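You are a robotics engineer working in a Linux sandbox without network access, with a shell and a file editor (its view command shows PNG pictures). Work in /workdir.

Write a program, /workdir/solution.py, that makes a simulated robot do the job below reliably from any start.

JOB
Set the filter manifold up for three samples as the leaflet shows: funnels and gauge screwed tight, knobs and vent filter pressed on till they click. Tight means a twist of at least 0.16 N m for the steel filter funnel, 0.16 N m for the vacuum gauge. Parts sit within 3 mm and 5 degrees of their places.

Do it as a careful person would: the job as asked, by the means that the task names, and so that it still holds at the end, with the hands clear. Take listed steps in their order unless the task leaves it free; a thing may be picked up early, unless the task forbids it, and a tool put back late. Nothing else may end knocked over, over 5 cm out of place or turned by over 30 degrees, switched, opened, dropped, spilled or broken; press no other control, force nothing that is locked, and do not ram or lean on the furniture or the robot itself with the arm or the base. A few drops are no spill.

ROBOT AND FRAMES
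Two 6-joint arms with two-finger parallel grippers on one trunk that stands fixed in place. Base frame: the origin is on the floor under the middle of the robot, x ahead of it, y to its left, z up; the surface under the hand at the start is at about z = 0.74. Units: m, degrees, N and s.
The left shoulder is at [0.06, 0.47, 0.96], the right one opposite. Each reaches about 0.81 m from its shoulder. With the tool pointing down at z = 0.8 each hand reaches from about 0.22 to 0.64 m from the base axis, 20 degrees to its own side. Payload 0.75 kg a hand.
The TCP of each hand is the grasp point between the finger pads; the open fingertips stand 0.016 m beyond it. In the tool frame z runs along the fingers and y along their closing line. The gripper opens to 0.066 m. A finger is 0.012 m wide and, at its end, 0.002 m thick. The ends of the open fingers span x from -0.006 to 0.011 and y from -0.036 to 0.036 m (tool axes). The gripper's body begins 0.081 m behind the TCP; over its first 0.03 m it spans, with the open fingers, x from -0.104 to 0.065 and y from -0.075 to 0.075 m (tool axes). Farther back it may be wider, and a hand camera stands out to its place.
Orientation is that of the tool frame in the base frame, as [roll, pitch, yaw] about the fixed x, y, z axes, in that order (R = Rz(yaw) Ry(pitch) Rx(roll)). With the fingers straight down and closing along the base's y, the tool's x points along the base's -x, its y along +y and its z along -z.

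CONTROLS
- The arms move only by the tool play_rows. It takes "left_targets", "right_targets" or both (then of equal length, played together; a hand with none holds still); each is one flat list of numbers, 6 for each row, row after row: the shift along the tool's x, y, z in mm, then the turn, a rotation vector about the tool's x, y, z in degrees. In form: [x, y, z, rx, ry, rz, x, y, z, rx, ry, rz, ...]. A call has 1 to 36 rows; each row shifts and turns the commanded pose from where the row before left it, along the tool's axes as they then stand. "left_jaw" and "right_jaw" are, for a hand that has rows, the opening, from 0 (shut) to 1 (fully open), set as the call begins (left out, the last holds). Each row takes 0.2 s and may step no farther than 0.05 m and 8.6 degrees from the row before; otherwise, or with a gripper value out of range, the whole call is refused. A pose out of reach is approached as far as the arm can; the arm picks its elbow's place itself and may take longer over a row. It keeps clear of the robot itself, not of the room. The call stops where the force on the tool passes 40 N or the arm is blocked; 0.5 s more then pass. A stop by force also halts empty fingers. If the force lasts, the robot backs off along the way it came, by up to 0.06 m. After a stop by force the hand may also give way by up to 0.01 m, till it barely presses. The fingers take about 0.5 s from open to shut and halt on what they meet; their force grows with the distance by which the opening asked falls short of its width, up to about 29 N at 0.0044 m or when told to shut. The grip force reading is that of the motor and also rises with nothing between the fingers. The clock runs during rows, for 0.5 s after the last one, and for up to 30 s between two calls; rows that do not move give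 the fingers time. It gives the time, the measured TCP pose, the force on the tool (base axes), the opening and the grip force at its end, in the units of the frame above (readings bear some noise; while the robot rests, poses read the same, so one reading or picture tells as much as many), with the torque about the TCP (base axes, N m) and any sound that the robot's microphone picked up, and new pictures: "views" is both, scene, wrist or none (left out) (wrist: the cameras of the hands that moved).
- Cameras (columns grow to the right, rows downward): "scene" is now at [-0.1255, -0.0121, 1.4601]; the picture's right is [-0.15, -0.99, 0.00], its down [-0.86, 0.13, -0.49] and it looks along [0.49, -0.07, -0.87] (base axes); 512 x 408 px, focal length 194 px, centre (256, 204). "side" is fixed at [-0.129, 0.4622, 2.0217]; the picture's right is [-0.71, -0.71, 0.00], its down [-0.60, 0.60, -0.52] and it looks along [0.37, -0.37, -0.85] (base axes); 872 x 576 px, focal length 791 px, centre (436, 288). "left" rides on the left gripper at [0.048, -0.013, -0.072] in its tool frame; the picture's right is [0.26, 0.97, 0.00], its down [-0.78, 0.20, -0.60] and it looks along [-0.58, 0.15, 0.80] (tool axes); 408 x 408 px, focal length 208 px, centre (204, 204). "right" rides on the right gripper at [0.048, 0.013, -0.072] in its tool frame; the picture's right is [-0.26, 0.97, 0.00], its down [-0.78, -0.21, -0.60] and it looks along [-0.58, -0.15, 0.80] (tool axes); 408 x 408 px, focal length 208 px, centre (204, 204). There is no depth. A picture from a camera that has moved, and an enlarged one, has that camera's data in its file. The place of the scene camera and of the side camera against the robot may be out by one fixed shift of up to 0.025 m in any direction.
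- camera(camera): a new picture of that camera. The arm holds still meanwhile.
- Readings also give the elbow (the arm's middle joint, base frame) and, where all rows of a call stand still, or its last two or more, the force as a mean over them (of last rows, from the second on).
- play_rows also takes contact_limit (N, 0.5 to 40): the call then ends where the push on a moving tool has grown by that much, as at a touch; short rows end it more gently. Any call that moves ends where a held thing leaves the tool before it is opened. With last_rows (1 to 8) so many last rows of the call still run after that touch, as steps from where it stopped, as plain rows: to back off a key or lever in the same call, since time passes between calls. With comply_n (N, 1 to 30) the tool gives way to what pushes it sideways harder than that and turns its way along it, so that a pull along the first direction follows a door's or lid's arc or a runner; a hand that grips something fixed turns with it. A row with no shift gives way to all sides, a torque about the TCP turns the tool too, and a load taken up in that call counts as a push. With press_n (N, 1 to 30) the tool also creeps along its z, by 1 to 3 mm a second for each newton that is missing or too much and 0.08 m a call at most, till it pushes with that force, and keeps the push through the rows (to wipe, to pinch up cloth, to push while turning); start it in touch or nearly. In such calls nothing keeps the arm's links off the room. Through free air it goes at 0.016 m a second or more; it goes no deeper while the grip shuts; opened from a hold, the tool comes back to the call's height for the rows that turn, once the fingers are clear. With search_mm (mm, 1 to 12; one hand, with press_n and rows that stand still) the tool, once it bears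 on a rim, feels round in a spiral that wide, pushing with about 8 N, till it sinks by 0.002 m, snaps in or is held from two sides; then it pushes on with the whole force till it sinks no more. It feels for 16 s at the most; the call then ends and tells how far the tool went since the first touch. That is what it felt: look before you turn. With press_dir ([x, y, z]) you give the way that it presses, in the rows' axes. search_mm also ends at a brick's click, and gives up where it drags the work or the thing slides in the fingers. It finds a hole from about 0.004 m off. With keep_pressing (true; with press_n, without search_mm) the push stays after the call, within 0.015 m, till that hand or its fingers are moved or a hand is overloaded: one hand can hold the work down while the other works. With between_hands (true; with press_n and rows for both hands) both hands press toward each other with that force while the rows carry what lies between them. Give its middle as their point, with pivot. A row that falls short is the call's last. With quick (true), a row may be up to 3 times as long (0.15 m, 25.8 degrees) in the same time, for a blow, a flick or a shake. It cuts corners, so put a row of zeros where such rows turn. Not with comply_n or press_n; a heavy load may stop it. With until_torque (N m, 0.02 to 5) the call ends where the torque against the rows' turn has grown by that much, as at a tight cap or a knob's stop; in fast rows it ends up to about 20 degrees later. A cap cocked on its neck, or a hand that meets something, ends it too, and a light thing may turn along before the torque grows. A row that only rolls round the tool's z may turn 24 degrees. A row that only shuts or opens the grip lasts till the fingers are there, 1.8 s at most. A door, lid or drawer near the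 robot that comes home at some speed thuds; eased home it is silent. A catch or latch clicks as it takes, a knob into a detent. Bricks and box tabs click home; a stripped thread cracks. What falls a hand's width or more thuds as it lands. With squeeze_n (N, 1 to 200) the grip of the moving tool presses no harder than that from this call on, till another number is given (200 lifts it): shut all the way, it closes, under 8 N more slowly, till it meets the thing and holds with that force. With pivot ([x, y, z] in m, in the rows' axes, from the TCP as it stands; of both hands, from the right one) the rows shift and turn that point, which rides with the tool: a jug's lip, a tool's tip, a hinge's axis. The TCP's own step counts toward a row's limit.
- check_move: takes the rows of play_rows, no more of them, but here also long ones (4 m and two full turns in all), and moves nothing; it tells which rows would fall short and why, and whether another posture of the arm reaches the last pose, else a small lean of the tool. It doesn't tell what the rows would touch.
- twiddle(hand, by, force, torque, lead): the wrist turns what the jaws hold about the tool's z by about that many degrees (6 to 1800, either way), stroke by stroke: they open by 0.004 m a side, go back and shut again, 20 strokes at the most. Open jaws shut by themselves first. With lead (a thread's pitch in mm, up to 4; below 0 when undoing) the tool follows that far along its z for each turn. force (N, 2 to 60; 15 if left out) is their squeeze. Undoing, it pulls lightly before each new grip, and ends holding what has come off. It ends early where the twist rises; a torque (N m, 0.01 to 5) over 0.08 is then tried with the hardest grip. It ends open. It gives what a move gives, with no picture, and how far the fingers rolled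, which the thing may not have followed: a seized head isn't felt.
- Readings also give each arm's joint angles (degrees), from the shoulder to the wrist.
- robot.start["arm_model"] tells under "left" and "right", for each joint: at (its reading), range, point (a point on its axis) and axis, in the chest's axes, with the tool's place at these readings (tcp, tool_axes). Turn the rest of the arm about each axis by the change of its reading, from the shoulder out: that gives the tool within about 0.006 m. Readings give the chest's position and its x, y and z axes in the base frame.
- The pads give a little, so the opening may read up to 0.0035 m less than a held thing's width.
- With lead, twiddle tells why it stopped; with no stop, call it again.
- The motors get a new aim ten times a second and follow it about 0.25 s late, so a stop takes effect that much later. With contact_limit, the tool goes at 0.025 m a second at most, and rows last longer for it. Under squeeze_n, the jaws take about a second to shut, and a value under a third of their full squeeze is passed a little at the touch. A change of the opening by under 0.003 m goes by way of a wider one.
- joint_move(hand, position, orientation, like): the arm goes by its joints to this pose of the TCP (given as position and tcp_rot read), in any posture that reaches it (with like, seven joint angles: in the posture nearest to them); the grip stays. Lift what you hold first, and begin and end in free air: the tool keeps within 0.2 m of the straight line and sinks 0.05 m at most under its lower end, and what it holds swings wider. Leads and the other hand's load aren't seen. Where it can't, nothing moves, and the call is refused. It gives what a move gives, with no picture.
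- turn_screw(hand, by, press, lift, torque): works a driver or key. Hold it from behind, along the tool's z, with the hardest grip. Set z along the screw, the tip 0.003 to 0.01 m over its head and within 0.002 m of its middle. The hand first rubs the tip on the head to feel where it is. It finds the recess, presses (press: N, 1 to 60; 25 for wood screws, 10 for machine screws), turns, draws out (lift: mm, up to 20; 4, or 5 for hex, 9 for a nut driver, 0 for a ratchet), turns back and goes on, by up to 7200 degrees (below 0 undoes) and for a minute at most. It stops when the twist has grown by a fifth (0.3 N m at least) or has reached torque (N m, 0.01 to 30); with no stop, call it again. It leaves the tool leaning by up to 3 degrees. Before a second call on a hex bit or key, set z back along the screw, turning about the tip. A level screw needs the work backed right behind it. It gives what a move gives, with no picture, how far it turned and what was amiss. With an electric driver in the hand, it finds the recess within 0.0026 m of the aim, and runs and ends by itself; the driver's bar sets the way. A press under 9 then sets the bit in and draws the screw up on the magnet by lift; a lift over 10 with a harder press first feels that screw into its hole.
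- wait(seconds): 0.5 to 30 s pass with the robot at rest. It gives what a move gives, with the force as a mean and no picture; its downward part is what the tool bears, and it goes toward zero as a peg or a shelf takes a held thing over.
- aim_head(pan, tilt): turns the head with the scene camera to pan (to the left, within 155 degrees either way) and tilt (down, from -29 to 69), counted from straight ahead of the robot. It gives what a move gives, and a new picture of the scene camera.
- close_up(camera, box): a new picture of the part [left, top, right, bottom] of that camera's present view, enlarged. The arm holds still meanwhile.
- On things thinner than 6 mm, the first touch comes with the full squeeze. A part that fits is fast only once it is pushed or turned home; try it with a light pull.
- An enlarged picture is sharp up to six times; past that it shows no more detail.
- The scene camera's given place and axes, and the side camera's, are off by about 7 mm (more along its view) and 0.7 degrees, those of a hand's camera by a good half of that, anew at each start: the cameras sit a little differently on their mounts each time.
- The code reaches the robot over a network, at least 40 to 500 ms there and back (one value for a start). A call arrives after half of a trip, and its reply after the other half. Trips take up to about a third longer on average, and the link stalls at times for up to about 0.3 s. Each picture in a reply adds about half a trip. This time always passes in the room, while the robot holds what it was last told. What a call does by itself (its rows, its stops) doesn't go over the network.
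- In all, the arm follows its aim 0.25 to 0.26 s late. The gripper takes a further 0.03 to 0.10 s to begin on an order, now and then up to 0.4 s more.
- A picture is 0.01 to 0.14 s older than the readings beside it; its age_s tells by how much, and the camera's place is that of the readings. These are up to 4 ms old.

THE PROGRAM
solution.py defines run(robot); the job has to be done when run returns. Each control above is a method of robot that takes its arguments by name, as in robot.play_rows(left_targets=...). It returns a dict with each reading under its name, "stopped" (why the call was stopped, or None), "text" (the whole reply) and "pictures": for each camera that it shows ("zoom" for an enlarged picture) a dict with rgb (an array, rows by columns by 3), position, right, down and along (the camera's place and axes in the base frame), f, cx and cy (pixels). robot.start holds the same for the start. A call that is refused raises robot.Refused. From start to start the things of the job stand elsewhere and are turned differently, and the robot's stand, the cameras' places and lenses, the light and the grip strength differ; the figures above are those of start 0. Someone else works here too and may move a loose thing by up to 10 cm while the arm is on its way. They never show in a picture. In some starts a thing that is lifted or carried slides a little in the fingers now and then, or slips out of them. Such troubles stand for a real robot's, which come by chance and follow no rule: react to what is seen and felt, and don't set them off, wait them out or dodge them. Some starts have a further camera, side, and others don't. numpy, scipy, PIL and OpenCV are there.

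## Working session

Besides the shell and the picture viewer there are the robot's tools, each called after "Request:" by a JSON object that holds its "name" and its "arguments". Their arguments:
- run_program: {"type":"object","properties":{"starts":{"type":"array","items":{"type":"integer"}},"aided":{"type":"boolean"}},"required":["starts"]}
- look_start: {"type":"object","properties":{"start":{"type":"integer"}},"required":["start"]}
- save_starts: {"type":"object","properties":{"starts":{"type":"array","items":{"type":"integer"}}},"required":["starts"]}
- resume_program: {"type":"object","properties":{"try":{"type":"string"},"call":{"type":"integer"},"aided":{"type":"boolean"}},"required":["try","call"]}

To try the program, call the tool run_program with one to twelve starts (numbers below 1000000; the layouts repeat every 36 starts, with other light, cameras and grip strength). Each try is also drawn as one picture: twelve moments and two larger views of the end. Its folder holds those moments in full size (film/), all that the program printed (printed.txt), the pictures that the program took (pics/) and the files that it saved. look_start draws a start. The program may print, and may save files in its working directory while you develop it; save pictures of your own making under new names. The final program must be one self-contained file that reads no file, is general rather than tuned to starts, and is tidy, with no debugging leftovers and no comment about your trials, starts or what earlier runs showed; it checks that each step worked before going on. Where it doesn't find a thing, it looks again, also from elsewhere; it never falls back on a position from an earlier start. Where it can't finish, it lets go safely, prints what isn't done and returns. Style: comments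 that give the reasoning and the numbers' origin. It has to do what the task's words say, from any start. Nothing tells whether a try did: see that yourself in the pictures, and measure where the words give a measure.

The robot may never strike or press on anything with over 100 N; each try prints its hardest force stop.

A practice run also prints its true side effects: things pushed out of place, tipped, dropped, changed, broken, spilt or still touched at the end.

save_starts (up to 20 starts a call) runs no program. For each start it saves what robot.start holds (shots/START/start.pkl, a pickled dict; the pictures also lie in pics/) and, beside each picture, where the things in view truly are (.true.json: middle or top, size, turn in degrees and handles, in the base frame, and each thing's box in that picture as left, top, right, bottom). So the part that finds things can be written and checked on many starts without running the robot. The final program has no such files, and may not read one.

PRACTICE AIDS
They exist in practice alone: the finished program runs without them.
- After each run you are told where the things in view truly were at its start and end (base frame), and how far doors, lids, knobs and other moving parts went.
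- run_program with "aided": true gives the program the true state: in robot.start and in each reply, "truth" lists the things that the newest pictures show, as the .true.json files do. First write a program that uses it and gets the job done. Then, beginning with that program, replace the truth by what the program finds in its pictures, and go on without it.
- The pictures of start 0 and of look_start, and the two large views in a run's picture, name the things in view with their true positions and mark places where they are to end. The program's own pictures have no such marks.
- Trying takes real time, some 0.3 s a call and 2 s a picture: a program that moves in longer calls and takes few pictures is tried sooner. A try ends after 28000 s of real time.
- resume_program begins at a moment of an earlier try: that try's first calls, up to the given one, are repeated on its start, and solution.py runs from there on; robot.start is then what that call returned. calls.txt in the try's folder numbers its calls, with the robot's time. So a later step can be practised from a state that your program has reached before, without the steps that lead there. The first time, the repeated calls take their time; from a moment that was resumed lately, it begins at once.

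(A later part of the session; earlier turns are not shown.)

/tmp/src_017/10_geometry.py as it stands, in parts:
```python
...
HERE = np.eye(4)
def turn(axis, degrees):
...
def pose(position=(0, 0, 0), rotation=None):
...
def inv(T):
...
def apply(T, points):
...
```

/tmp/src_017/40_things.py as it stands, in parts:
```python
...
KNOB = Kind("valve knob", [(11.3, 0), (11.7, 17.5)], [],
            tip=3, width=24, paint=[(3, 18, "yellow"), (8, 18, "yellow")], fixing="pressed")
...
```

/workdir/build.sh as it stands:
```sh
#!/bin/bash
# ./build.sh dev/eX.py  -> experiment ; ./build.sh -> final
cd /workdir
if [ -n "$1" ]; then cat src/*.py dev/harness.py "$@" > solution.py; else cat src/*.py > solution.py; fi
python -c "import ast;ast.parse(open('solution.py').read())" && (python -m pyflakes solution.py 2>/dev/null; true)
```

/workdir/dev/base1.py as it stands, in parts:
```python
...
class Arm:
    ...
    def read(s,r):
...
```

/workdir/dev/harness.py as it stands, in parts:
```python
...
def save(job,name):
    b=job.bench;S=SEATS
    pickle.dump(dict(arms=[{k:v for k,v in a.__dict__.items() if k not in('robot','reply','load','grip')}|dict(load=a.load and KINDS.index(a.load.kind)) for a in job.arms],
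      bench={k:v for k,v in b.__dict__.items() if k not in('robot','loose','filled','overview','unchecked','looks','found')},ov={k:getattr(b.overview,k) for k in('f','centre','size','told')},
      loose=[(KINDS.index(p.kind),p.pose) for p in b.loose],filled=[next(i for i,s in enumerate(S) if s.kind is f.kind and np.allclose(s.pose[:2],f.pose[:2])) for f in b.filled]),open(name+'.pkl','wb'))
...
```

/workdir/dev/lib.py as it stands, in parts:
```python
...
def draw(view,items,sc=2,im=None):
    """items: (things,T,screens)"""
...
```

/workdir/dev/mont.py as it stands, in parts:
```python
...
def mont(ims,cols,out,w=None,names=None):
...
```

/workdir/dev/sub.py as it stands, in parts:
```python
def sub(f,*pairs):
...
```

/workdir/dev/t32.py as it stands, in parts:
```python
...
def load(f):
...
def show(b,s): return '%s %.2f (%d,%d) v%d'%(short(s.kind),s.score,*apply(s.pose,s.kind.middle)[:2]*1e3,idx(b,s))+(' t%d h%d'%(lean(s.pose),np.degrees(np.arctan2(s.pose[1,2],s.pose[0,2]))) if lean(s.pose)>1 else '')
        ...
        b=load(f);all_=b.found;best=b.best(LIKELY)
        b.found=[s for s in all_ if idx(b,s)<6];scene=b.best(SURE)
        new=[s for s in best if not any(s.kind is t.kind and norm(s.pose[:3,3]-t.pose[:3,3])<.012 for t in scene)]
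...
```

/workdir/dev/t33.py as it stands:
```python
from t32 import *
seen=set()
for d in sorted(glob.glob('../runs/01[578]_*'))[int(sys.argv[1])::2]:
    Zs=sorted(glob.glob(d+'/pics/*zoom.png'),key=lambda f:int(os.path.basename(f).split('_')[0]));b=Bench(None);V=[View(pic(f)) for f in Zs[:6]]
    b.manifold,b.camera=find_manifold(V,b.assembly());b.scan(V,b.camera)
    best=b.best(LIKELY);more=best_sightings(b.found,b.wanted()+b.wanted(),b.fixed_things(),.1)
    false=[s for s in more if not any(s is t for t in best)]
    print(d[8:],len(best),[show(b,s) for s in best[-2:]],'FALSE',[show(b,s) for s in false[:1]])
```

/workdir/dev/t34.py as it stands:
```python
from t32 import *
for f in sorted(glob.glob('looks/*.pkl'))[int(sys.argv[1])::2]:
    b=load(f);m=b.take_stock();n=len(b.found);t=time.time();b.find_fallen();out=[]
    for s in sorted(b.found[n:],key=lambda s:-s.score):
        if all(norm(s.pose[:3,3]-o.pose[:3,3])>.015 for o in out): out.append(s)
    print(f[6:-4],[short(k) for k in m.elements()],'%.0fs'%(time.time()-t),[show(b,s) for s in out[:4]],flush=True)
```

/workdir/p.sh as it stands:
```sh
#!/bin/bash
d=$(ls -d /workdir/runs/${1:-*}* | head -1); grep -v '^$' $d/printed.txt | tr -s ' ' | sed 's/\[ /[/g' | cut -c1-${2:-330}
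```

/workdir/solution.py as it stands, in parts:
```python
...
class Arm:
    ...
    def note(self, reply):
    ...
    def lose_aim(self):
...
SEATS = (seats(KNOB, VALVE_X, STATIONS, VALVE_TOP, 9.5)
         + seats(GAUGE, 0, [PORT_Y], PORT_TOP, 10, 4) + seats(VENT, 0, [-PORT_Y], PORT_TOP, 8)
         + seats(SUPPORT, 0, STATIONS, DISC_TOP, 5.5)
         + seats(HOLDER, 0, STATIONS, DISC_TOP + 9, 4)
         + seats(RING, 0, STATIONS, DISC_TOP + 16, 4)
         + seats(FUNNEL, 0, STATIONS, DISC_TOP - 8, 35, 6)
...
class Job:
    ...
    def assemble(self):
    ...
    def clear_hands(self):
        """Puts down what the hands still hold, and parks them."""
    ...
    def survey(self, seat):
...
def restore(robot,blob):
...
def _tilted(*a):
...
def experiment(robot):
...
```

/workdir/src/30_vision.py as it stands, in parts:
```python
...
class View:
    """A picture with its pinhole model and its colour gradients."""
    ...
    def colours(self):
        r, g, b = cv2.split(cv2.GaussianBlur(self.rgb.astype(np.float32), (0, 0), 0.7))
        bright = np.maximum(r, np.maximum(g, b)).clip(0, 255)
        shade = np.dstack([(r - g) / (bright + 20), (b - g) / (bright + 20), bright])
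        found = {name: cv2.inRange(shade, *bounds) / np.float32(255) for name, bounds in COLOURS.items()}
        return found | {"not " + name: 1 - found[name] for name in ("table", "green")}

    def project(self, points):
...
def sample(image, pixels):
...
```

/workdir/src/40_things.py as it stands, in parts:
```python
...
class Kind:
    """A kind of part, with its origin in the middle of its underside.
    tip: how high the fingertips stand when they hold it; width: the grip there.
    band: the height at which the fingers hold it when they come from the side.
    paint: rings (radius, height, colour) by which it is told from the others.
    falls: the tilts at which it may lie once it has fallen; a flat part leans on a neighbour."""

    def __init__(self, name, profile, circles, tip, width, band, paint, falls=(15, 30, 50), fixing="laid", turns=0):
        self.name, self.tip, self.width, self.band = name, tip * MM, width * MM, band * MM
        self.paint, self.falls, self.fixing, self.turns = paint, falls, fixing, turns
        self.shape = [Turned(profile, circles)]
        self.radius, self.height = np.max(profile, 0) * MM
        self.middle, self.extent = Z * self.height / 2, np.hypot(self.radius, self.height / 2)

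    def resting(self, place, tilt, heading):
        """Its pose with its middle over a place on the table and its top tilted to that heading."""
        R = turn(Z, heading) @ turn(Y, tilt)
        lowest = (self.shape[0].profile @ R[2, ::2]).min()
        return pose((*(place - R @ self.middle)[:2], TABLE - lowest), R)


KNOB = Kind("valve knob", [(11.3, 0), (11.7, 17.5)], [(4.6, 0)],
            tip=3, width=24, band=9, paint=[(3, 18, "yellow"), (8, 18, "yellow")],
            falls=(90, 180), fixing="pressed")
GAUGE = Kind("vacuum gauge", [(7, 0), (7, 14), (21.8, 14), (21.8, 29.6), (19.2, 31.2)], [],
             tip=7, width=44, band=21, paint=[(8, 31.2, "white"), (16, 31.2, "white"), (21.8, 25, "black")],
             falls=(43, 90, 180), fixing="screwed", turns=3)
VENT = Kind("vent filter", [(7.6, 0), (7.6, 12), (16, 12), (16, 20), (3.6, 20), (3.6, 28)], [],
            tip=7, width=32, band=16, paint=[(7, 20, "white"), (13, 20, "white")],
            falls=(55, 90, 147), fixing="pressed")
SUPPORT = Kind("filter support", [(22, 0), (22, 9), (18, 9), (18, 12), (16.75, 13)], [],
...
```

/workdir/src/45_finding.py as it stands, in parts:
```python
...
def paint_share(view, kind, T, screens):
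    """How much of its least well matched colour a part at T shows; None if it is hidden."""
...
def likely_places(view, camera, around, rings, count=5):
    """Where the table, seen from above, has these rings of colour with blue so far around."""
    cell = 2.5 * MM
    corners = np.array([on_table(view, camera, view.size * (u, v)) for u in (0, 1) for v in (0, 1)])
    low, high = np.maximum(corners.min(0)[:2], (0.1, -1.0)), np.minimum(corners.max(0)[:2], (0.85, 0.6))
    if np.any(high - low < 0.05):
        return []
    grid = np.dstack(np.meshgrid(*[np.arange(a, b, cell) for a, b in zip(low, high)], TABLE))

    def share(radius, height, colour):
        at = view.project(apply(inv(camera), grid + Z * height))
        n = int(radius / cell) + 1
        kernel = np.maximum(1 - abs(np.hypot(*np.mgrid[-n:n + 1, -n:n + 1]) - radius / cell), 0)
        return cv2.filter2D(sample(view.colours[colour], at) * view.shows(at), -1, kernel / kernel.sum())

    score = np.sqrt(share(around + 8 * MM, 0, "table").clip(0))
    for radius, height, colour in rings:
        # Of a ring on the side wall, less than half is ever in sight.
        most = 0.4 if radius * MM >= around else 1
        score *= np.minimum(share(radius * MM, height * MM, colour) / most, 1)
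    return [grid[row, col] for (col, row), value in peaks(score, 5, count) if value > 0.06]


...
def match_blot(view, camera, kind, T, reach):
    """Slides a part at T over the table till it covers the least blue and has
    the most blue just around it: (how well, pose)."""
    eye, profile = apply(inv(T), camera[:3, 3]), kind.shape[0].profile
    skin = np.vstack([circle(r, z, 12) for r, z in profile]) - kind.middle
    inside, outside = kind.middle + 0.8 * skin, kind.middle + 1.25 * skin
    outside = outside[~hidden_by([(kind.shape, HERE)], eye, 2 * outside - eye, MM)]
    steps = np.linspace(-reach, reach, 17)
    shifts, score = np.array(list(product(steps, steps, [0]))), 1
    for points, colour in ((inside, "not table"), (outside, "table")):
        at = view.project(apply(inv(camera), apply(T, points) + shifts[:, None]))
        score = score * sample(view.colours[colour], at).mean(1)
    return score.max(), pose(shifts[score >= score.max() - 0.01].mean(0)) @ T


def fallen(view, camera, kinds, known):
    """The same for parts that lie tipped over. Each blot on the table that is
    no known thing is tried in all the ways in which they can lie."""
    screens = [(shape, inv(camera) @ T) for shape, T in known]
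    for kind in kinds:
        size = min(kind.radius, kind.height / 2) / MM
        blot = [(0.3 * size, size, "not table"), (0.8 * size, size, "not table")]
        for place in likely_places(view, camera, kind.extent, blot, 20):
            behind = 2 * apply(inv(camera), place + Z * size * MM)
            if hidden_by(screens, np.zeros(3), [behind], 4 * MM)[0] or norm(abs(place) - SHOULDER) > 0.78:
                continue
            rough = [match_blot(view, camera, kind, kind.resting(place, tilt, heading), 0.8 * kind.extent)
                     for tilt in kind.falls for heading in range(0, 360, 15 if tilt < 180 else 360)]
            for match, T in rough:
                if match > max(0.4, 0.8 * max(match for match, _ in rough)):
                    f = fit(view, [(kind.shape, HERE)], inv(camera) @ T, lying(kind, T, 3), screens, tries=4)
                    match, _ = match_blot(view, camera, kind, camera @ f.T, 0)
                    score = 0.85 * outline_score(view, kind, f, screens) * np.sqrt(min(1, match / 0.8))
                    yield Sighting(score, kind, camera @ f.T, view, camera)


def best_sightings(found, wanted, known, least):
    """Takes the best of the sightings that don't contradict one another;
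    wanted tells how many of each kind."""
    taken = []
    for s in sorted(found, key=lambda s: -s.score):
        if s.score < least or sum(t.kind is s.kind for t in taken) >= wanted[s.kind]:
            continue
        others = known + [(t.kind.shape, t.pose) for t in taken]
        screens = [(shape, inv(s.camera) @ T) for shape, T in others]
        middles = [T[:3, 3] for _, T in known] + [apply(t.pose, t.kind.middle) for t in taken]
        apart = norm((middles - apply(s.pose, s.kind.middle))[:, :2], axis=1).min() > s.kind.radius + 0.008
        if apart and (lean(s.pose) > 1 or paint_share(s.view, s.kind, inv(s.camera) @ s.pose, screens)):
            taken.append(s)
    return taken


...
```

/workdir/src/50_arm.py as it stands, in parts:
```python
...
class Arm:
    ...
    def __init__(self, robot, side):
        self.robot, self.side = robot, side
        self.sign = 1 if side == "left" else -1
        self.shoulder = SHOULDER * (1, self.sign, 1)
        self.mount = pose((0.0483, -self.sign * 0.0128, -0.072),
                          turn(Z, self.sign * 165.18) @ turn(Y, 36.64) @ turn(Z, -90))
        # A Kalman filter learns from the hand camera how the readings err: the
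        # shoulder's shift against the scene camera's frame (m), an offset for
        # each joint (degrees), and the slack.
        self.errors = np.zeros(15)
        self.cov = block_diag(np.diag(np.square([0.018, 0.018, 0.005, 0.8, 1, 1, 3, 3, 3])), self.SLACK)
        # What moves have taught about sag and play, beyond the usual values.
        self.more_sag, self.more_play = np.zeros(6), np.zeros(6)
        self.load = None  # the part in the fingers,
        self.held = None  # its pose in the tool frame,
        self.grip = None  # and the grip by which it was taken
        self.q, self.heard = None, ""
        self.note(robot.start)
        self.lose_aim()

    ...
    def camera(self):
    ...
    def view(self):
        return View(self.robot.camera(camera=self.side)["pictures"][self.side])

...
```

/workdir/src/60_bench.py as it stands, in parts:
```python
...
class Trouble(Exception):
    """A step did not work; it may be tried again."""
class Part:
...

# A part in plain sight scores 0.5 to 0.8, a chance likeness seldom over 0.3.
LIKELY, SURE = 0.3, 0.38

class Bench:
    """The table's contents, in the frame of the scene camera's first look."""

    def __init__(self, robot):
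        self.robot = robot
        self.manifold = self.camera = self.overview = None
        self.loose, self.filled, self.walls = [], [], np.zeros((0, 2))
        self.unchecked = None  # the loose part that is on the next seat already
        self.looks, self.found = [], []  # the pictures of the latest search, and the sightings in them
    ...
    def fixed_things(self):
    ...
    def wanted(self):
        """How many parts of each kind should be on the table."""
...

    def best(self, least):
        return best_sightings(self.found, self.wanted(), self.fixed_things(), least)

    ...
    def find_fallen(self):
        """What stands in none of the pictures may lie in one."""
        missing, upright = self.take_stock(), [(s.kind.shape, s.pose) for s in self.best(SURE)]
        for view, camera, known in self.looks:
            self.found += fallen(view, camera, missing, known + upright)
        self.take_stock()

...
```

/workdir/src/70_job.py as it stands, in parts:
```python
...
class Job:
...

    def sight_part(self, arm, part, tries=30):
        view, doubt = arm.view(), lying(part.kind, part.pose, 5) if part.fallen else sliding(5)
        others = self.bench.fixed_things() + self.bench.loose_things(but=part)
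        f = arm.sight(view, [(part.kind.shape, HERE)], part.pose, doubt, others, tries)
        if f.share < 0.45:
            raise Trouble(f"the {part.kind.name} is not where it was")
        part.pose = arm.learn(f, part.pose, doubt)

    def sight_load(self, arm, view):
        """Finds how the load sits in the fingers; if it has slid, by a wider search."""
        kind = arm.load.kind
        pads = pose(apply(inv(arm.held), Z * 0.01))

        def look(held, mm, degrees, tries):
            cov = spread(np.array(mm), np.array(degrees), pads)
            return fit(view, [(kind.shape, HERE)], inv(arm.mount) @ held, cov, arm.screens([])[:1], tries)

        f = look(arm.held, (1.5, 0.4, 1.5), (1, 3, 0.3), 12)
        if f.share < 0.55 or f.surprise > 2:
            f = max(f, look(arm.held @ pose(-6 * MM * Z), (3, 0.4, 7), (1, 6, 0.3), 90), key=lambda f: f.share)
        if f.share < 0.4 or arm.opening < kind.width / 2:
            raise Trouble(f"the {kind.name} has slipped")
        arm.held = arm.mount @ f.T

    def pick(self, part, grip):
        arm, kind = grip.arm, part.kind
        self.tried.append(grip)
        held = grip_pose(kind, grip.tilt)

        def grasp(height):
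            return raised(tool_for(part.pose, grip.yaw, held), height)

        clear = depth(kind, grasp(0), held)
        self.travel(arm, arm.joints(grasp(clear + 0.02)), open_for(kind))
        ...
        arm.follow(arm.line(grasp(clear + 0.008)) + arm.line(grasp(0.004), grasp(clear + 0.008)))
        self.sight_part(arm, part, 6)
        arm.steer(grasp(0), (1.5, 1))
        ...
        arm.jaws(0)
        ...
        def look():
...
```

```bash
cd /workdir && cat > /tmp/ed5.py <<'EOF'
exec(open('/workdir/dev/sub.py').read())
sub('src/45_finding.py',
 ('''till it covers the least blue and has
    the most blue just around it: (how well, pose)."""''','''till it covers no blue and some of its own
    colour, and has blue just around it: (how well, pose)."""'''),
 ('''    for points, colour in ((inside, "not table"), (outside, "table")):
''','''    for points, colour, enough in ((inside, "not table", 1), (inside, kind.paint[-1][2], 0.2), (outside, "table", 1)):
'''),
 ("score * sample(view.colours[colour], at).mean(1)","score * np.minimum(sample(view.colours[colour], at).mean(1) / enough, 1)"),
 ("score = 0.85 * outline","score = 0.95 * outline"))
sub('src/40_things.py',
 ("falls=(15, 30, 50), fixing=\"laid\", turns=0):","sure=0.38, falls=(15, 30, 50), fixing=\"laid\", turns=0):"),
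 ("self.paint, self.falls, self.fixing, self.turns = paint, falls, fixing, turns","self.paint, self.sure, self.falls, self.fixing, self.turns = paint, sure, falls, fixing, turns"),
 ("    falls: the tilts","    sure: the score from which a sighting of it standing leaves no doubt.\n    falls: the tilts"),
 ("falls=(90, 180), fixing","sure=0.83, falls=(90, 180), fixing"),("(43, 90, 180)","(52, 90, 180)"),("(55, 90, 147)","(57, 90, 147)"))
sub('src/60_bench.py',
 (("# A part in plain sight scores","class Bench"),""),
 (("    def best(self","        for view, camera, known in self.looks"),'''    def best(self):
        return best_sightings(self.found, self.wanted(), self.fixed_things())

    def take_stock(self):
        """Makes the best sightings the loose parts; tells which are not seen for sure."""
        best = self.best()
        self.loose = [Part(s.kind, s.pose) for s in best] + ([self.unchecked] if self.unchecked else [])
        return self.wanted() - Counter(s.kind for s in best if s.score > s.kind.sure)

    def find_fallen(self):
        """What stands in none of the pictures may lie in one."""
        missing = self.take_stock()
        upright = [(s.kind.shape, s.pose) for s in self.best() if s.score > s.kind.sure]
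'''))
sub('src/45_finding.py',("def best_sightings(found, wanted, known, least):","def best_sightings(found, wanted, known):"),
 ("        if s.score < least or","        # A part in plain sight scores 0.5 or more, a chance likeness seldom 0.3.\n        if s.score < 0.3 or"))
EOF
python /tmp/ed5.py && cd dev; sed -i 's/b.best(LIKELY)/b.best()/;s/b.best(SURE)/b.best()/' t32.py t33.py; python t34.py 0 > /tmp/o1 & cd /workdir/dev; sleep 1; python t34.py 1 | cut -c1-170; wait; cut -c1-190 /tmp/o1
```

```text
017_start53_401 ['funnel'] 19s ['funnel 0.64 (295,-97) v1 t91 h-82', 'funnel 0.44 (296,-96) v1 t88 h96', 'funnel 0.17 (294,-94) v1 t98 h71', 'funnel 0.11 (493,-942) v2 t9
017_start53_533 ['funnel', 'funnel'] 19s ['funnel 0.62 (273,-126) v1 t91 h-85', 'funnel 0.62 (298,-11) v1 t91 h72', 'funnel 0.39 (298,-11) v1 t88 h-107', 'funnel 0.39 (27
018_start10_64 ['funnel'] 21s ['funnel 0.72 (373,-710) v6 t91 h14', 'funnel 0.42 (372,-711) v6 t87 h-165', 'funnel 0.26 (364,-707) v2 t94 h-151', 'funnel 0.21 (370,-705) 
018_start1_62 ['funnel'] 18s ['funnel 0.62 (445,150) v3 t91 h-45', 'funnel 0.39 (446,151) v0 t87 h135', 'funnel 0.31 (431,161) v9 t90 h-45', 'funnel 0.28 (438,151) v0 t98
018_start2_62 ['funnel'] 20s ['funnel 0.63 (486,-632) v2 t91 h-34', 'funnel 0.42 (487,-634) v5 t87 h145', 'funnel 0.31 (478,-634) v5 t79 h135', 'funnel 0.28 (475,-625) v2
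018_start5_134 ['vent'] 60s ['vent 0.67 (531,-653) v12 t57 h55', 'vent 0.42 (531,-654) v12 t154 h125', 'vent 0.41 (530,-653) v2 t138 h-18', 'vent 0.39 (529,-655) v12 t103
018_start6_61 ['funnel'] 23s ['funnel 0.69 (444,-616) v6 t91 h6', 'funnel 0.44 (444,-616) v6 t86 h-173', 'funnel 0.21 (441,-618) v2 t91 h-150', 'funnel 0.18 (422,-622) v5
017_start45_496 ['funnel'] 16s ['funnel 0.39 (211,-35) v8 t95 h155', 'funnel 0.20 (224,-42) v1 t88 h-24', 'funnel 0.17 (790,-698) v6 t87 h91', 'funnel 0.15 (358,-955) v2 t94 h-4']
017_start53_490 ['funnel'] 19s ['funnel 0.66 (295,-97) v1 t91 h-82', 'funnel 0.45 (295,-96) v1 t88 h97', 'funnel 0.28 (291,-96) v1 t108 h75', 'funnel 0.17 (279,-90) v1 t92 h81']
018_start10_113 ['vent'] 39s ['vent 0.58 (389,-711) v5 t56 h-76', 'vent 0.51 (387,-705) v2 t129 h-46', 'vent 0.40 (387,-706) v2 t53 h119', 'vent 0.40 (392,-710) v6 t146 h75']
018_start1_113 ['knob', 'funnel'] 27s ['knob 0.85 (577,-597) v12 t92 h-166', 'knob 0.74 (572,-599) v5 t89 h15', 'funnel 0.64 (445,150) v0 t91 h-44', 'knob 0.47 (576,-594) v12 t84 h-69']
018_start2_138 ['gauge'] 43s ['gauge 0.63 (494,-642) v2 t52 h-15', 'gauge 0.47 (491,-637) v12 t91 h-16', 'gauge 0.46 (502,-637) v6 t174 h53', 'gauge 0.41 (496,-635) v6 t93 h-143']
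018_start3_90 ['gauge'] 47s ['gauge 0.72 (478,-668) v12 t52 h-8', 'gauge 0.57 (476,-668) v12 t95 h-12', 'gauge 0.48 (487,-670) v12 t84 h169', 'gauge 0.41 (482,-669) v12 t170 h-20']
018_start5_68 ['funnel'] 20s ['funnel 0.64 (504,-598) v2 t90 h-6', 'funnel 0.42 (503,-598) v5 t87 h173', 'funnel 0.27 (500,-592) v2 t89 h-170', 'funnel 0.26 (727,-544) v12 t94 h-80']
```

```bash
cd /workdir/dev; cat > /tmp/t.py <<'EOF'
import sys;sys.path.insert(0,'.')
from t32 import *
b=load('looks/018_start1_113.pkl')
known=[(s.kind.shape,s.pose) for s in b.best() if s.score>s.kind.sure]
ims=[]
for i in (2,5,6,12):
  v,c,k=b.looks[i];F=sorted(fallen(v,c,[KNOB],k+known),key=lambda s:-s.score)
  for sg in (1,-1):
    s=next(s for s in F if s.pose[0,2]*sg>.5);T=inv(c)@s.pose
    print(show(b,s),paint_share(v,KNOB,T,[]));ims.append(cv2.getRectSubPix(draw(v,[([(KNOB.shape,HERE)],T,[])],4),(200,200),tuple(4*v.project(apply(T,KNOB.middle)))))
mont(ims,8,'/tmp/a.png',160)
EOF
python /tmp/t.py
```

```text
knob 0.71 (572,-599) v2 t88 h16 None
knob 0.73 (571,-599) v2 t92 h-161 0.87809247
knob 0.74 (572,-599) v5 t89 h15 None
knob 0.77 (572,-599) v5 t91 h-161 0.7609863
knob 0.73 (577,-599) v6 t92 h11 None
knob 0.76 (577,-598) v6 t92 h-158 1.0
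knob 0.71 (576,-597) v12 t88 h14 None
knob 0.85 (577,-597) v12 t92 h-166 0.9963379
```

View /tmp/a.png

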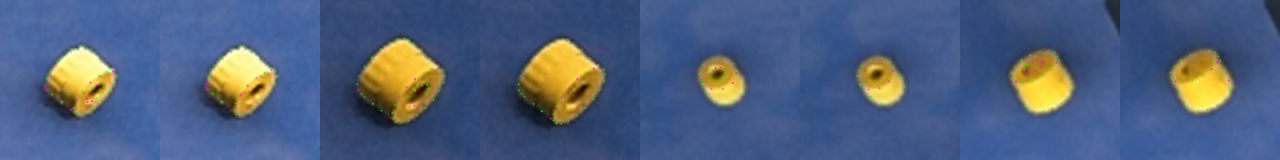

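```bash
cd /workdir && cat > /tmp/ed6.py <<'EOF'
exec(open('/workdir/dev/sub.py').read())
sub('src/30_vision.py',
 ('''        return found | {"not "''','''        # A dark spot in the yellow is a knob's bore, which tells its underside from its top.
        found["yellow"] *= bright > 0.85 * cv2.morphologyEx(bright, cv2.MORPH_CLOSE, np.ones((11, 11)))
        return found | {"not "'''))
sub('src/40_things.py',('(3, 18, "yellow")','(2, 18, "yellow")'))
EOF
python /tmp/ed6.py && cd dev && python /tmp/t.py && sed -i 's/,b.fixed_things(),.1)/,b.fixed_things())/; s/for s in best\[-2:\]\]/for s in best[-1:]+[s for s in best if s.kind is KNOB][-1:]]/' t33.py && (python t33.py 0 > /tmp/o1 & python t33.py 1; wait; cat /tmp/o1)
```

```text
knob 0.71 (572,-599) v2 t88 h16 None
knob 0.73 (571,-599) v2 t92 h-161 0.35339355
knob 0.74 (572,-599) v5 t89 h15 None
knob 0.77 (572,-599) v5 t91 h-161 0.18229167
knob 0.73 (577,-599) v6 t92 h11 None
knob 0.76 (577,-598) v6 t92 h-158 0.1829834
knob 0.71 (576,-597) v12 t88 h14 None
knob 0.85 (577,-597) v12 t92 h-166 0.98307294
015_start1 20 ['lid 0.59 (577,-717) v2', 'knob 0.97 (548,-541) v2'] FALSE []
015_start11 20 ['funnel 0.46 (599,42) v3', 'knob 0.97 (498,-753) v5'] FALSE []
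015_start2 20 ['funnel 0.54 (603,-40) v4', 'knob 0.86 (329,-285) v1'] FALSE []
015_start4 19 ['gauge 0.67 (549,-35) v1', 'knob 0.88 (516,-512) v2'] FALSE []
015_start6 20 ['knob 0.38 (198,-550) v2', 'knob 0.38 (198,-550) v2'] FALSE []
017_start43 20 ['funnel 0.62 (533,220) v3', 'knob 0.92 (234,-545) v2'] FALSE ['support 0.33 (865,225) v3']
017_start48 20 ['funnel 0.52 (586,136) v3', 'knob 0.93 (290,-378) v1'] FALSE []
017_start51 20 ['funnel 0.53 (306,-34) v1', 'knob 0.85 (255,-464) v1'] FALSE []
017_start53 19 ['funnel 0.57 (605,-95) v4', 'knob 0.97 (494,-544) v2'] FALSE []
017_start76 19 ['funnel 0.50 (627,162) v3', 'knob 0.86 (541,-486) v5'] FALSE []
017_start85 20 ['holder 0.45 (229,-204) v1', 'knob 0.84 (231,-486) v2'] FALSE []
018_start10 20 ['funnel 0.56 (576,-121) v4', 'knob 0.89 (343,-610) v5'] FALSE ['support 0.32 (863,162) v3']
018_start3 20 ['lid 0.56 (695,-508) v5', 'knob 0.86 (299,-590) v2'] FALSE []
018_start6 20 ['knob 0.38 (198,-550) v2', 'knob 0.38 (198,-550) v2'] FALSE []
015_start0 20 ['gauge 0.56 (274,-80) v1', 'knob 0.92 (315,-351) v1'] FALSE []
015_start10 20 ['funnel 0.54 (576,-121) v4', 'knob 0.91 (238,-691) v2'] FALSE []
015_start13 20 ['holder 0.47 (240,-176) v1', 'knob 0.92 (247,-458) v2'] FALSE []
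015_start39 20 ['lid 0.56 (708,-478) v4', 'knob 0.91 (518,-483) v1'] FALSE []
015_start44 20 ['lid 0.55 (501,-794) v2', 'knob 0.95 (284,-521) v2'] FALSE []
017_start41 20 ['lid 0.53 (512,-752) v2', 'knob 0.92 (355,-406) v1'] FALSE []
017_start45 20 ['gauge 0.63 (278,-353) v1', 'knob 0.94 (259,-578) v2'] FALSE []
017_start50 20 ['funnel 0.55 (579,14) v4', 'knob 0.87 (350,-423) v1'] FALSE []
017_start52 20 ['lid 0.57 (547,-729) v2', 'knob 0.90 (278,-368) v1'] FALSE []
017_start72 20 ['lid 0.38 (600,-607) v5', 'knob 0.85 (472,-682) v5'] FALSE []
017_start78 19 ['knob 0.31 (178,-742) v2', 'knob 0.31 (178,-742) v2'] FALSE ['support 0.30 (838,160) v3']
018_start1 20 ['lid 0.59 (577,-717) v2', 'knob 0.97 (548,-541) v2'] FALSE []
018_start2 20 ['funnel 0.56 (489,203) v3', 'knob 0.88 (329,-285) v1'] FALSE []
018_start5 20 ['funnel 0.63 (518,95) v3', 'knob 0.95 (359,-486) v1'] FALSE []
```

```bash
cd /workdir && cat > /tmp/ed7.py <<'EOF'
exec(open('/workdir/dev/sub.py').read())
sub('src/40_things.py',("[(4.6, 0)],","[],"),("sure=0.83","sure=0.8"))
sub('src/45_finding.py',("(0.85, 0.6)","(0.8, 0.6)"))
sub('src/70_job.py',
 ("""        if f.share < 0.4 or arm.opening""","""        if f.share < 0.4 and arm.load.fallen:
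            swung = [arm.held @ pads @ pose(rotation=turn(Y, angle)) @ inv(pads) for angle in range(-60, 61, 10)]
            f = max((look(held, (4, 0.4, 4), (1, 4, 0.3), 40) for held in swung), key=lambda f: f.share)
        if f.share < 0.4 or arm.opening"""))
EOF
python /tmp/ed7.py; python - <<'EOF'
import glob,re
for s in (45,53):
    print(sorted(glob.glob('/workdir/runs/017_start%d/s*.pkl'%s))[-10:])
EOF
./s.sh 017 130 "^real|missing" 12 | grep -A12 "start45\|start53" | grep -v "^--" | head -30; sed -n '440,446p' runs/017_start45/calls.txt | cut -c1-120
```

```text
['/workdir/runs/017_start45/s0333.pkl', '/workdir/runs/017_start45/s0352.pkl', '/workdir/runs/017_start45/s0389.pkl', '/workdir/runs/017_start45/s0441.pkl', '/workdir/runs/017_start45/s0496.pkl', '/workdir/runs/017_start45/s0523.pkl', '/workdir/runs/017_start45/s0550.pkl', '/workdir/runs/017_start45/s0577.pkl', '/workdir/runs/017_start45/s0604.pkl', '/workdir/runs/017_start45/s0631.pkl']
['/workdir/runs/017_start53/s0328.pkl', '/workdir/runs/017_start53/s0347.pkl', '/workdir/runs/017_start53/s0401.pkl', '/workdir/runs/017_start53/s0453.pkl', '/workdir/runs/017_start53/s0490.pkl', '/workdir/runs/017_start53/s0533.pkl', '/workdir/runs/017_start53/s0559.pkl', '/workdir/runs/017_start53/s0585.pkl', '/workdir/runs/017_start53/s0611.pkl', '/workdir/runs/017_start53/s0637.pkl']
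=== 017_start45
 #466 t=1110 play_rows: STOP stopped in row 12 (right hand): the held thing left the tool; the commanded pose is now the measured 
Setback: the right hand was stopped: stopped in row 12 (right hand): the held thing left the tool; the commanded pose is now the m
#466 t=1110 CLEAR [('r', [298.0, -54.0, 973.0], 0.0)]
 TILTED steel filter funnel [0.227, -0.035, 0.768] 96
Setback: no funnel is in sight and in reach.
#496 t=1186 CLEAR []
 TILTED steel filter funnel [0.227, -0.035, 0.768] 96
Setback: no funnel is in sight and in reach.
#523 t=1255 CLEAR []
 TILTED steel filter funnel [0.227, -0.035, 0.768] 96
Setback: no funnel is in sight and in reach.
#550 t=1323 CLEAR []
=== 017_start53
Setback: the vacuum gauge is not where it was.
#81 t=199 CLEAR []
 #372 t=893 play_rows: STOP heard: thud|stopped in row 13 (right hand): the held thing left the tool; the commanded pose is now th
Setback: the right hand was stopped: stopped in row 13 (right hand): the held thing left the tool; the commanded pose is now the m
#372 t=893 CLEAR [('r', [386.0, -54.0, 953.0], 0.0)]
 #461 t=1126 play_rows: STOP stopped in row 9 (right hand): the held thing left the tool; the commanded pose is now the measured o
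Setback: the right hand was stopped: stopped in row 9 (right hand): the held thing left the tool; the commanded pose is now the me
#461 t=1126 CLEAR [('r', [581.0, -103.0, 947.0], 0.0)]
Setback: the funnel has slipped.
#501 t=1228 CLEAR [('r', [290.0, -11.0, 874.0], 54.7)]
 TILTED steel filter funnel [0.308, -0.018, 0.769] 91
Setback: no funnel is in sight and in reach.
440 1049.8 s play_rows
441 1050.0 s camera
442 1056.8 s play_rows
443 1062.9 s play_rows
444 1063.1 s camera
445 1065.8 s play_rows
446 1065.9 s camera
```

```bash
cd /workdir && cat > res.sh <<'EOF'
#!/bin/bash
# ./res.sh runs/017_start45/s0441.pkl  -> solution.py that goes on from that saved state, beginning with a survey
python - "$1" > /tmp/e_res.py <<'PY'
import sys,zlib,base64
print("BLOB=%r"%base64.b64encode(zlib.compress(open(sys.argv[1],'rb').read())).decode())
print('''def experiment(robot):
    job=restore(robot,BLOB);n=len(job.bench.filled)
    for a in job.arms: a.note(robot.start);a.lose_aim()
    job.prepare=lambda:(job.clear_hands(),job.survey(SEATS[n]))
    old=job.install
    job.install=lambda seat:None if any(seat is s for s in SEATS[:n]) else old(seat)
    try: job.assemble();print('DONE')
    finally: job.clear_hands();_tilted()
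''')
PY
./build.sh /tmp/e_res.py
EOF
chmod +x res.sh; ./res.sh runs/017_start45/s0441.pkl; sed -n '465,472p' runs/017_start45/calls.txt
```

```text
465 1106.5 s play_rows
466 1110.0 s play_rows
467 1110.8 s joint_move
468 1112.5 s play_rows
469 1115.0 s play_rows
470 1121.7 s play_rows
471 1121.9 s camera
472 1122.1 s close_up
```

Request:
{"name": "resume_program", "arguments": {"try": "017_start45", "call": 469, "aided": true}}

```text
start 45: the program ran to its end; ended at 1526 s after 140 calls; force stops 0; side effects: none; picture: runs/019_start45/film.png
truly, at the start (base frame, m): steel filter support middle [0.573, -0.047, 0.746], turned -5.0 degrees; green membrane holder middle [0.279, -0.257, 0.745], turned 146.0 degrees; red seal ring middle [0.423, -0.691, 0.745], turned -63.0 degrees; funnel lid middle [0.566, -0.298, 0.753], turned -34.0 degrees; steel filter support middle [0.336, 0.154, 0.746], turned 72.0 degrees; green membrane holder middle [0.603, 0.089, 0.745], turned 6.0 degrees; red seal ring middle [0.684, -0.637, 0.745], turned 6.0 degrees; funnel lid middle [0.514, -0.543, 0.753], turned 174.0 degrees; steel filter support middle [0.269, 0.133, 0.746], turned -84.0 degrees; green membrane holder middle [0.525, 0.231, 0.745], turned 11.0 degrees; red seal ring middle [0.38, -0.517, 0.745], turned 20.0 degrees; funnel lid middle [0.434, -0.786, 0.753], turned 20.0 degrees; steel filter funnel middle [0.352, 0.038, 0.786], turned -91.0 degrees; yellow valve knob middle [0.269, -0.578, 0.749], turned 27.0 degrees; steel filter funnel middle [0.477, 0.113, 0.786], turned -6.0 degrees; yellow valve knob middle [0.354, -0.705, 0.749], turned 88.0 degrees
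truly, at the end (base frame, m): steel filter support middle [0.435, -0.154, 0.813], turned 10.0 degrees; green membrane holder middle [0.435, -0.155, 0.821], turned 177.0 degrees; red seal ring middle [0.435, -0.155, 0.828], turned 43.0 degrees; funnel lid middle [0.566, -0.298, 0.753], turned -34.0 degrees; steel filter support middle [0.435, -0.345, 0.813], turned 103.0 degrees; green membrane holder middle [0.435, -0.25, 0.821], turned -114.0 degrees; red seal ring middle [0.435, -0.344, 0.828], turned 96.0 degrees; funnel lid middle [0.514, -0.543, 0.753], turned 174.0 degrees; steel filter support middle [0.435, -0.25, 0.813], turned 112.0 degrees; green membrane holder middle [0.435, -0.345, 0.821], turned 177.0 degrees; red seal ring middle [0.435, -0.25, 0.828], turned 126.0 degrees; funnel lid middle [0.434, -0.786, 0.753], turned 20.0 degrees; steel filter funnel middle [0.435, -0.155, 0.844], turned -90.0 degrees; yellow valve knob middle [0.379, -0.345, 0.789], turned 27.0 degrees; steel filter funnel middle [0.552, -0.644, 0.786], turned -41.0 degrees; yellow valve knob middle [0.379, -0.25, 0.789], turned 100.0 degrees
```

```bash
cd /workdir && ./p.sh 019 150 | grep -v missing | head -60
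```

```text
 TILTED steel filter funnel [0.227, -0.035, 0.768] 96
 #11 fit sight_manifold sh 0.66 n 514 sur 0.9 [-0.3 -2.2 -0.2 -0.1 0.1 0. ]
 #11 fit inspect funnel sh 0.24 n 55 sur 3.8 [5. 1.9 1.7 -1. 0.7 -0.1]
 #11 fit perched funnel sh 0.25 n 56 sur 2.7 [4.6 2.6 -1.1 -0.5 1.1 -10. ]
#28 t=1181 PLAN funnel cost 17.5 L-110 yaw -180->-180 [252.9 -54.9] via [459.2 144.2] 
 FALLEN 96 -> 90
 #30 fit sight_part funnel sh 0.51 n 157 sur 2.1 [-3.8 2.6 -4. 0.4 1.5 0.2]
 #32 fit sight_part funnel sh 0.43 n 168 sur 0.3 [0.4 0.7 0.1 0.2 -0.8 -0.4]
Setback: the funnel is not where it was.
#32 t=1212 CLEAR []
 TILTED steel filter funnel [0.227, -0.035, 0.768] 96
 #43 fit sight_manifold sh 0.66 n 519 sur 0.6 [-0.5 -0.6 -0.2 -0.1 0.1 -0.1]
 #43 fit inspect funnel sh 0.20 n 45 sur 3.8 [5. 1.6 1.5 -0.4 2.1 -0.1]
 #43 fit perched funnel sh 0.22 n 52 sur 1.8 [4.5 2.1 0.7 -1.1 3.1 -0.8]
#59 t=1281 PLAN funnel cost 18.3 L-110 yaw -180->-180 [252.8 -54.8] via [459.5 144. ] 
 FALLEN 96 -> 90
 #61 fit sight_part funnel sh 0.52 n 159 sur 1.7 [-3.1 2.6 -3.8 0.5 1.5 -0.5]
 #63 fit sight_part funnel sh 0.44 n 170 sur 0.3 [0.4 0.5 0.5 0.2 -0.9 -0. ]
Setback: the funnel is not where it was.
#63 t=1310 CLEAR []
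 TILTED steel filter funnel [0.227, -0.035, 0.768] 96
 #74 fit sight_manifold sh 0.66 n 526 sur 0.7 [-0.5 -0.4 -0.2 -0.1 0.1 -0. ]
 #74 fit inspect funnel sh 0.21 n 48 sur 3.9 [5. 1.8 1.1 -2.6 1. -0.1]
 #74 fit perched funnel sh 0.20 n 47 sur 2.0 [1.8 5.4 0. 0.5 2.8 0.8]
#90 t=1380 PLAN funnel cost 18.5 L110 yaw 0->0 [252.6 -54.6] via [379.8 98.1] 
 FALLEN 95 -> 90
 #93 fit sight_part funnel sh 0.60 n 220 sur 1.5 [-2.5 2.2 -5.7 0.4 1.9 -0. ]
 #95 fit sight_part funnel sh 0.53 n 289 sur 0.2 [-0.1 -0.1 0. -0. -0.1 -0. ]
 #100 fit look funnel sh 0.44 n 244 sur 2.1 [-2.3 0. 0.4 0.6 -0.8 0. ]
 #100 fit look funnel sh 0.43 n 243 sur 1.6 [-2.3 0. 6.4 0.6 -0.8 0. ]
#103 t=1434 PLAN funnel cost 12.4 L48 yaw 0->15 [379.8 98.1] via [469.1 181.5] 
 FALLEN 90 -> 0
 #105 fit sight_part funnel sh 0.56 n 212 sur 0.7 [-0.1 -1.9 3.2 -0.6 0.4 0. ]
 #107 fit sight_part funnel sh 0.63 n 264 sur 0.5 [0. 0.9 -0.7 0.5 0.7 -0.2]
 #111 fit look funnel sh 0.55 n 229 sur 0.9 [0.2 -0.2 -0.3 0.1 -0.3 0. ]
#114 t=1460 PLAN funnel cost 7.6 L0 yaw -30->-60 [469.1 181.5] via [280.4 19.9] 
 #116 fit sight_part funnel sh 0.65 n 171 sur 1.8 [-3. 2.5 -0.6 0.1 0.5 0. ]
 #118 fit sight_part funnel sh 0.63 n 207 sur 0.9 [-0.2 -0.2 -0.6 -0.1 0. 0. ]
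 #122 fit look funnel sh 0.69 n 232 sur 0.6 [0.8 -0.4 0.7 -0.3 -0.4 0. ]
#125 t=1483 PLAN funnel cost 4.4 R0 yaw 75->75 [280.4 19.9] 
 #128 fit sight_part funnel sh 0.68 n 178 sur 2.6 [-0.1 0.2 -0.2 -0.7 -0. -0. ]
 #130 fit sight_part funnel sh 0.63 n 202 sur 0.6 [0.6 -0.2 -0.3 0.1 -0. -0. ]
CRASH
Traceback (most recent call last):
 File "solution.py", line 1769, in _assemble
 try: _asm(job)
 ~~~~^^^^^
 File "solution.py", line 1253, in assemble
 self.install(seat)
 ~~~~~~~~~~~~^^^^^^
 File "solution.py", line 1784, in <lambda>
 job.install=lambda seat:None if any(seat is s for s in SEATS[:n]) else old(seat)
 ~~~^^^^^^
 File "solution.py", line 1755, in new
 fn(*a,**k);return old(*a,**k)
 ~~~^^^^^^^^
 File "solution.py", line 1527, in install
 grip = self.fetch(seat)
 File "solution.py", line 1660, in fetch
 return self.best_view(take.arm, seat, self.puts(seat))
```

```bash
cd /workdir && ./p.sh 019 150 | grep -v missing | tail -n +61 | head -20
```

```text
 ~~~~~~~~~~~~~~^^^^^^^^^^^^^^^^^^^^^^^^^^^^^^^^^
 File "solution.py", line 1730, in new
 r=old(*a,**k);fn(r,*a,**k);return r
 File "solution.py", line 1394, in best_view
 bench, view = self.bench, View(self.robot.start["pictures"][arm.side])
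 ~~~~~~~~~~~~~~~~~~~~~~~~~~~~^^^^^^^^^^
KeyError: 'right'
#132 t=1503 CLEAR [('r', [282.0, 24.0, 825.0], 54.6)]
CRASH
Traceback (most recent call last):
 File "solution.py", line 1697, in run
 try: experiment(SPY)
 ~~~~~~~~~~^^^^^
 File "solution.py", line 1785, in experiment
 try: job.assemble();print('DONE')
 ~~~~~~~~~~~~^^
 File "solution.py", line 1769, in _assemble
 try: _asm(job)
 ~~~~^^^^^
 File "solution.py", line 1253, in assemble
```

```bash
cd /workdir && cat > /tmp/ed8.py <<'EOF'
exec(open('/workdir/dev/sub.py').read())
sub('src/50_arm.py',
 ('''        return View(self.robot.camera(camera=self.side)["pictures"][self.side])''','''        self.last_view = View(self.robot.camera(camera=self.side)["pictures"][self.side])
        return self.last_view'''),
 ('self.q, self.heard = None, ""','self.q, self.last_view, self.heard = None, None, ""'))
sub('src/70_job.py',
 ('self.bench, View(self.robot.start["pictures"][arm.side])','self.bench, arm.last_view'),
 ("def sight_part(self, arm, part, tries=30):","def sight_part(self, arm, part, tries=30, least=0.45):"),
 ("        if f.share < 0.45:\n            raise Trouble(f\"the {part","        if f.share < least:\n            raise Trouble(f\"the {part"),
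 ("self.sight_part(arm, part, 6)","self.sight_part(arm, part, 6, 0.37)"))
sub('dev/harness.py',("('robot','reply','load','grip')","('robot','reply','load','grip','last_view')"))
EOF
python /tmp/ed8.py; ./build.sh dev/e8.py; rm -rf /tmp/src_020; cp -r src /tmp/src_020; cd dev; python st.py 017 | cut -c1-150
```

```text
find_camera            24 mean [-2.9 -0.7  2.  -0.1 -0.1] max [10.9  5.7  6.8  0.4  0.5] sh 0.73 0.87 n 351
follow_manifold        96 mean [-0.5 -0.5 -0.   0.  -0. ] max [2.2 3.1 0.1 0.1 0. ] sh 0.67 0.77 n 18
inspect funnel         39 mean [0.4 0.8 0.2 0.4 0.4] max [3.1 4.2 1.  2.7 3.9] sh 0.33 0.66 n 60
inspect gauge          12 mean [ 0.1 -0.5 -0.1 -0.5  0.2] max [0.3 0.9 0.4 1.3 0.7] sh 0.73 0.85 n 114
inspect holder         36 mean [0.1 0.2 0.2 0.3 0.5] max [1.  0.7 0.9 4.3 1.7] sh 0.65 0.75 n 116
inspect knob           36 mean [-0.1 -0.1 -0.6 -0.2  0.2] max [0.8 0.4 1.9 1.  1.7] sh 0.81 0.95 n 42
inspect lid            30 mean [ 0.1  0.  -0.3  0.1 -0.1] max [0.6 0.7 1.  0.4 0.5] sh 0.61 0.79 n 100
inspect ring           36 mean [ 0.1  0.1  0.4  0.3 -0.4] max [0.9 1.  1.3 0.8 1.3] sh 0.81 0.90 n 124
inspect support        36 mean [ 0.1 -0.1 -0.1 -0.4 -0.1] max [0.7 0.9 0.6 1.3 1.5] sh 0.51 0.67 n 127
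inspect vent           12 mean [ 0.1  0.1  0.5  0.2 -0.2] max [0.3 0.7 1.4 0.4 1.2] sh 0.79 0.85 n 74
look funnel            105 mean [-0.3 -0.1  0.2 -0.1  0.2] max [19.9  3.   8.6  2.1 13.7] sh 0.35 0.63 n 139
look gauge             25 mean [ 0.   0.   0.1  0.1 -0. ] max [0.9 0.3 0.8 1.  0.5] sh 0.61 0.75 n 121
look holder            96 mean [-0.1  0.   0.1  0.1  0.1] max [1.5 0.3 1.8 1.  4.5] sh 0.63 0.78 n 113
look knob              75 mean [ 0.  -0.  -0.1  0.2  0.1] max [1.1 0.6 6.  1.7 3.4] sh 0.68 0.83 n 41
look lid               60 mean [-0.   0.1  0.   0.1  0. ] max [1.2 0.5 1.6 0.7 1.2] sh 0.63 0.72 n 91
look ring              73 mean [-0.   0.  -0.1 -0.1  0.1] max [1.1 0.4 5.4 0.8 2.1] sh 0.66 0.85 n 97
look support           97 mean [ 0.   0.   0.2  0.  -0. ] max [2.7 0.2 7.9 0.5 0.9] sh 0.52 0.72 n 143
look vent              24 mean [-0.   0.   0.1 -0.1  0.2] max [1.6 0.3 0.6 0.3 0.6] sh 0.59 0.82 n 70
perched funnel         45 mean [-0.   1.5 -3.3  1.3 -0.4] max [3.1 5.9 7.3 7.2 7.5] sh 0.31 0.66 n 58
perched gauge          12 mean [ 0.  -0.5 -4.1 -0.6  0.3] max [0.3 1.  4.3 1.4 0.8] sh 0.74 0.85 n 116
perched holder         36 mean [ 0.1  0.2 -3.7  0.5  0.6] max [1.  0.8 4.8 5.8 2.4] sh 0.65 0.75 n 116
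perched knob           36 mean [-0.1 -0.1 -4.5 -0.2  0.2] max [0.7 0.4 5.9 0.9 1.9] sh 0.82 0.95 n 41
perched lid            30 mean [ 0.1  0.  -4.2  0.1 -0.1] max [0.6 0.7 5.  0.4 0.6] sh 0.61 0.78 n 99
perched ring           36 mean [ 0.1  0.1 -3.6  0.2 -0.3] max [0.9 1.  4.5 0.9 1.3] sh 0.79 0.89 n 119
perched support        36 mean [ 0.  -0.1 -4.1 -0.4 -0. ] max [0.7 1.  4.5 1.4 2.3] sh 0.51 0.67 n 128
perched vent           12 mean [ 0.1  0.1 -3.4  0.2 -0.3] max [0.4 0.7 4.4 0.4 1.4] sh 0.79 0.85 n 74
sight_manifold         736 mean [ 0.  -0.1 -0.   0.   0. ] max [27.  22.9 16.1  3.4  3.9] sh 0.51 0.68 n 136
sight_part funnel      138 mean [-0.3 -0.2 -0.  -0.   0. ] max [6.1 3.1 1.8 0.5 0.7] sh 0.58 0.67 n 153
sight_part gauge       26 mean [-0.  -0.   0.1  0.   0. ] max [2.8 2.2 2.1 0.3 0.3] sh 0.72 0.86 n 114
sight_part holder      116 mean [ 0.  -0.   0.1  0.   0. ] max [9.5 7.7 1.9 0.6 0.2] sh 0.70 0.82 n 95
sight_part knob        72 mean [ 0.6  0.  -0.2 -0.1 -0.1] max [7.7 5.  4.4 0.6 0.6] sh 0.86 0.95 n 35
sight_part lid         60 mean [ 0.5  1.  -0.1  0.  -0. ] max [7.  4.6 3.2 0.2 0.2] sh 0.69 0.84 n 93
sight_part ring        72 mean [ 0.9  1.   0.2 -0.  -0. ] max [5.8 4.8 3.  0.2 0.2] sh 0.86 0.94 n 130
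sight_part support     118 mean [ 0.1 -0.3  0.  -0.   0. ] max [5.7 4.7 2.1 0.3 0.2] sh 0.64 0.75 n 166
sight_part vent        24 mean [0.3 0.3 0.5 0.  0. ] max [2.6 3.7 2.2 0.1 0.1] sh 0.71 0.86 n 67
```

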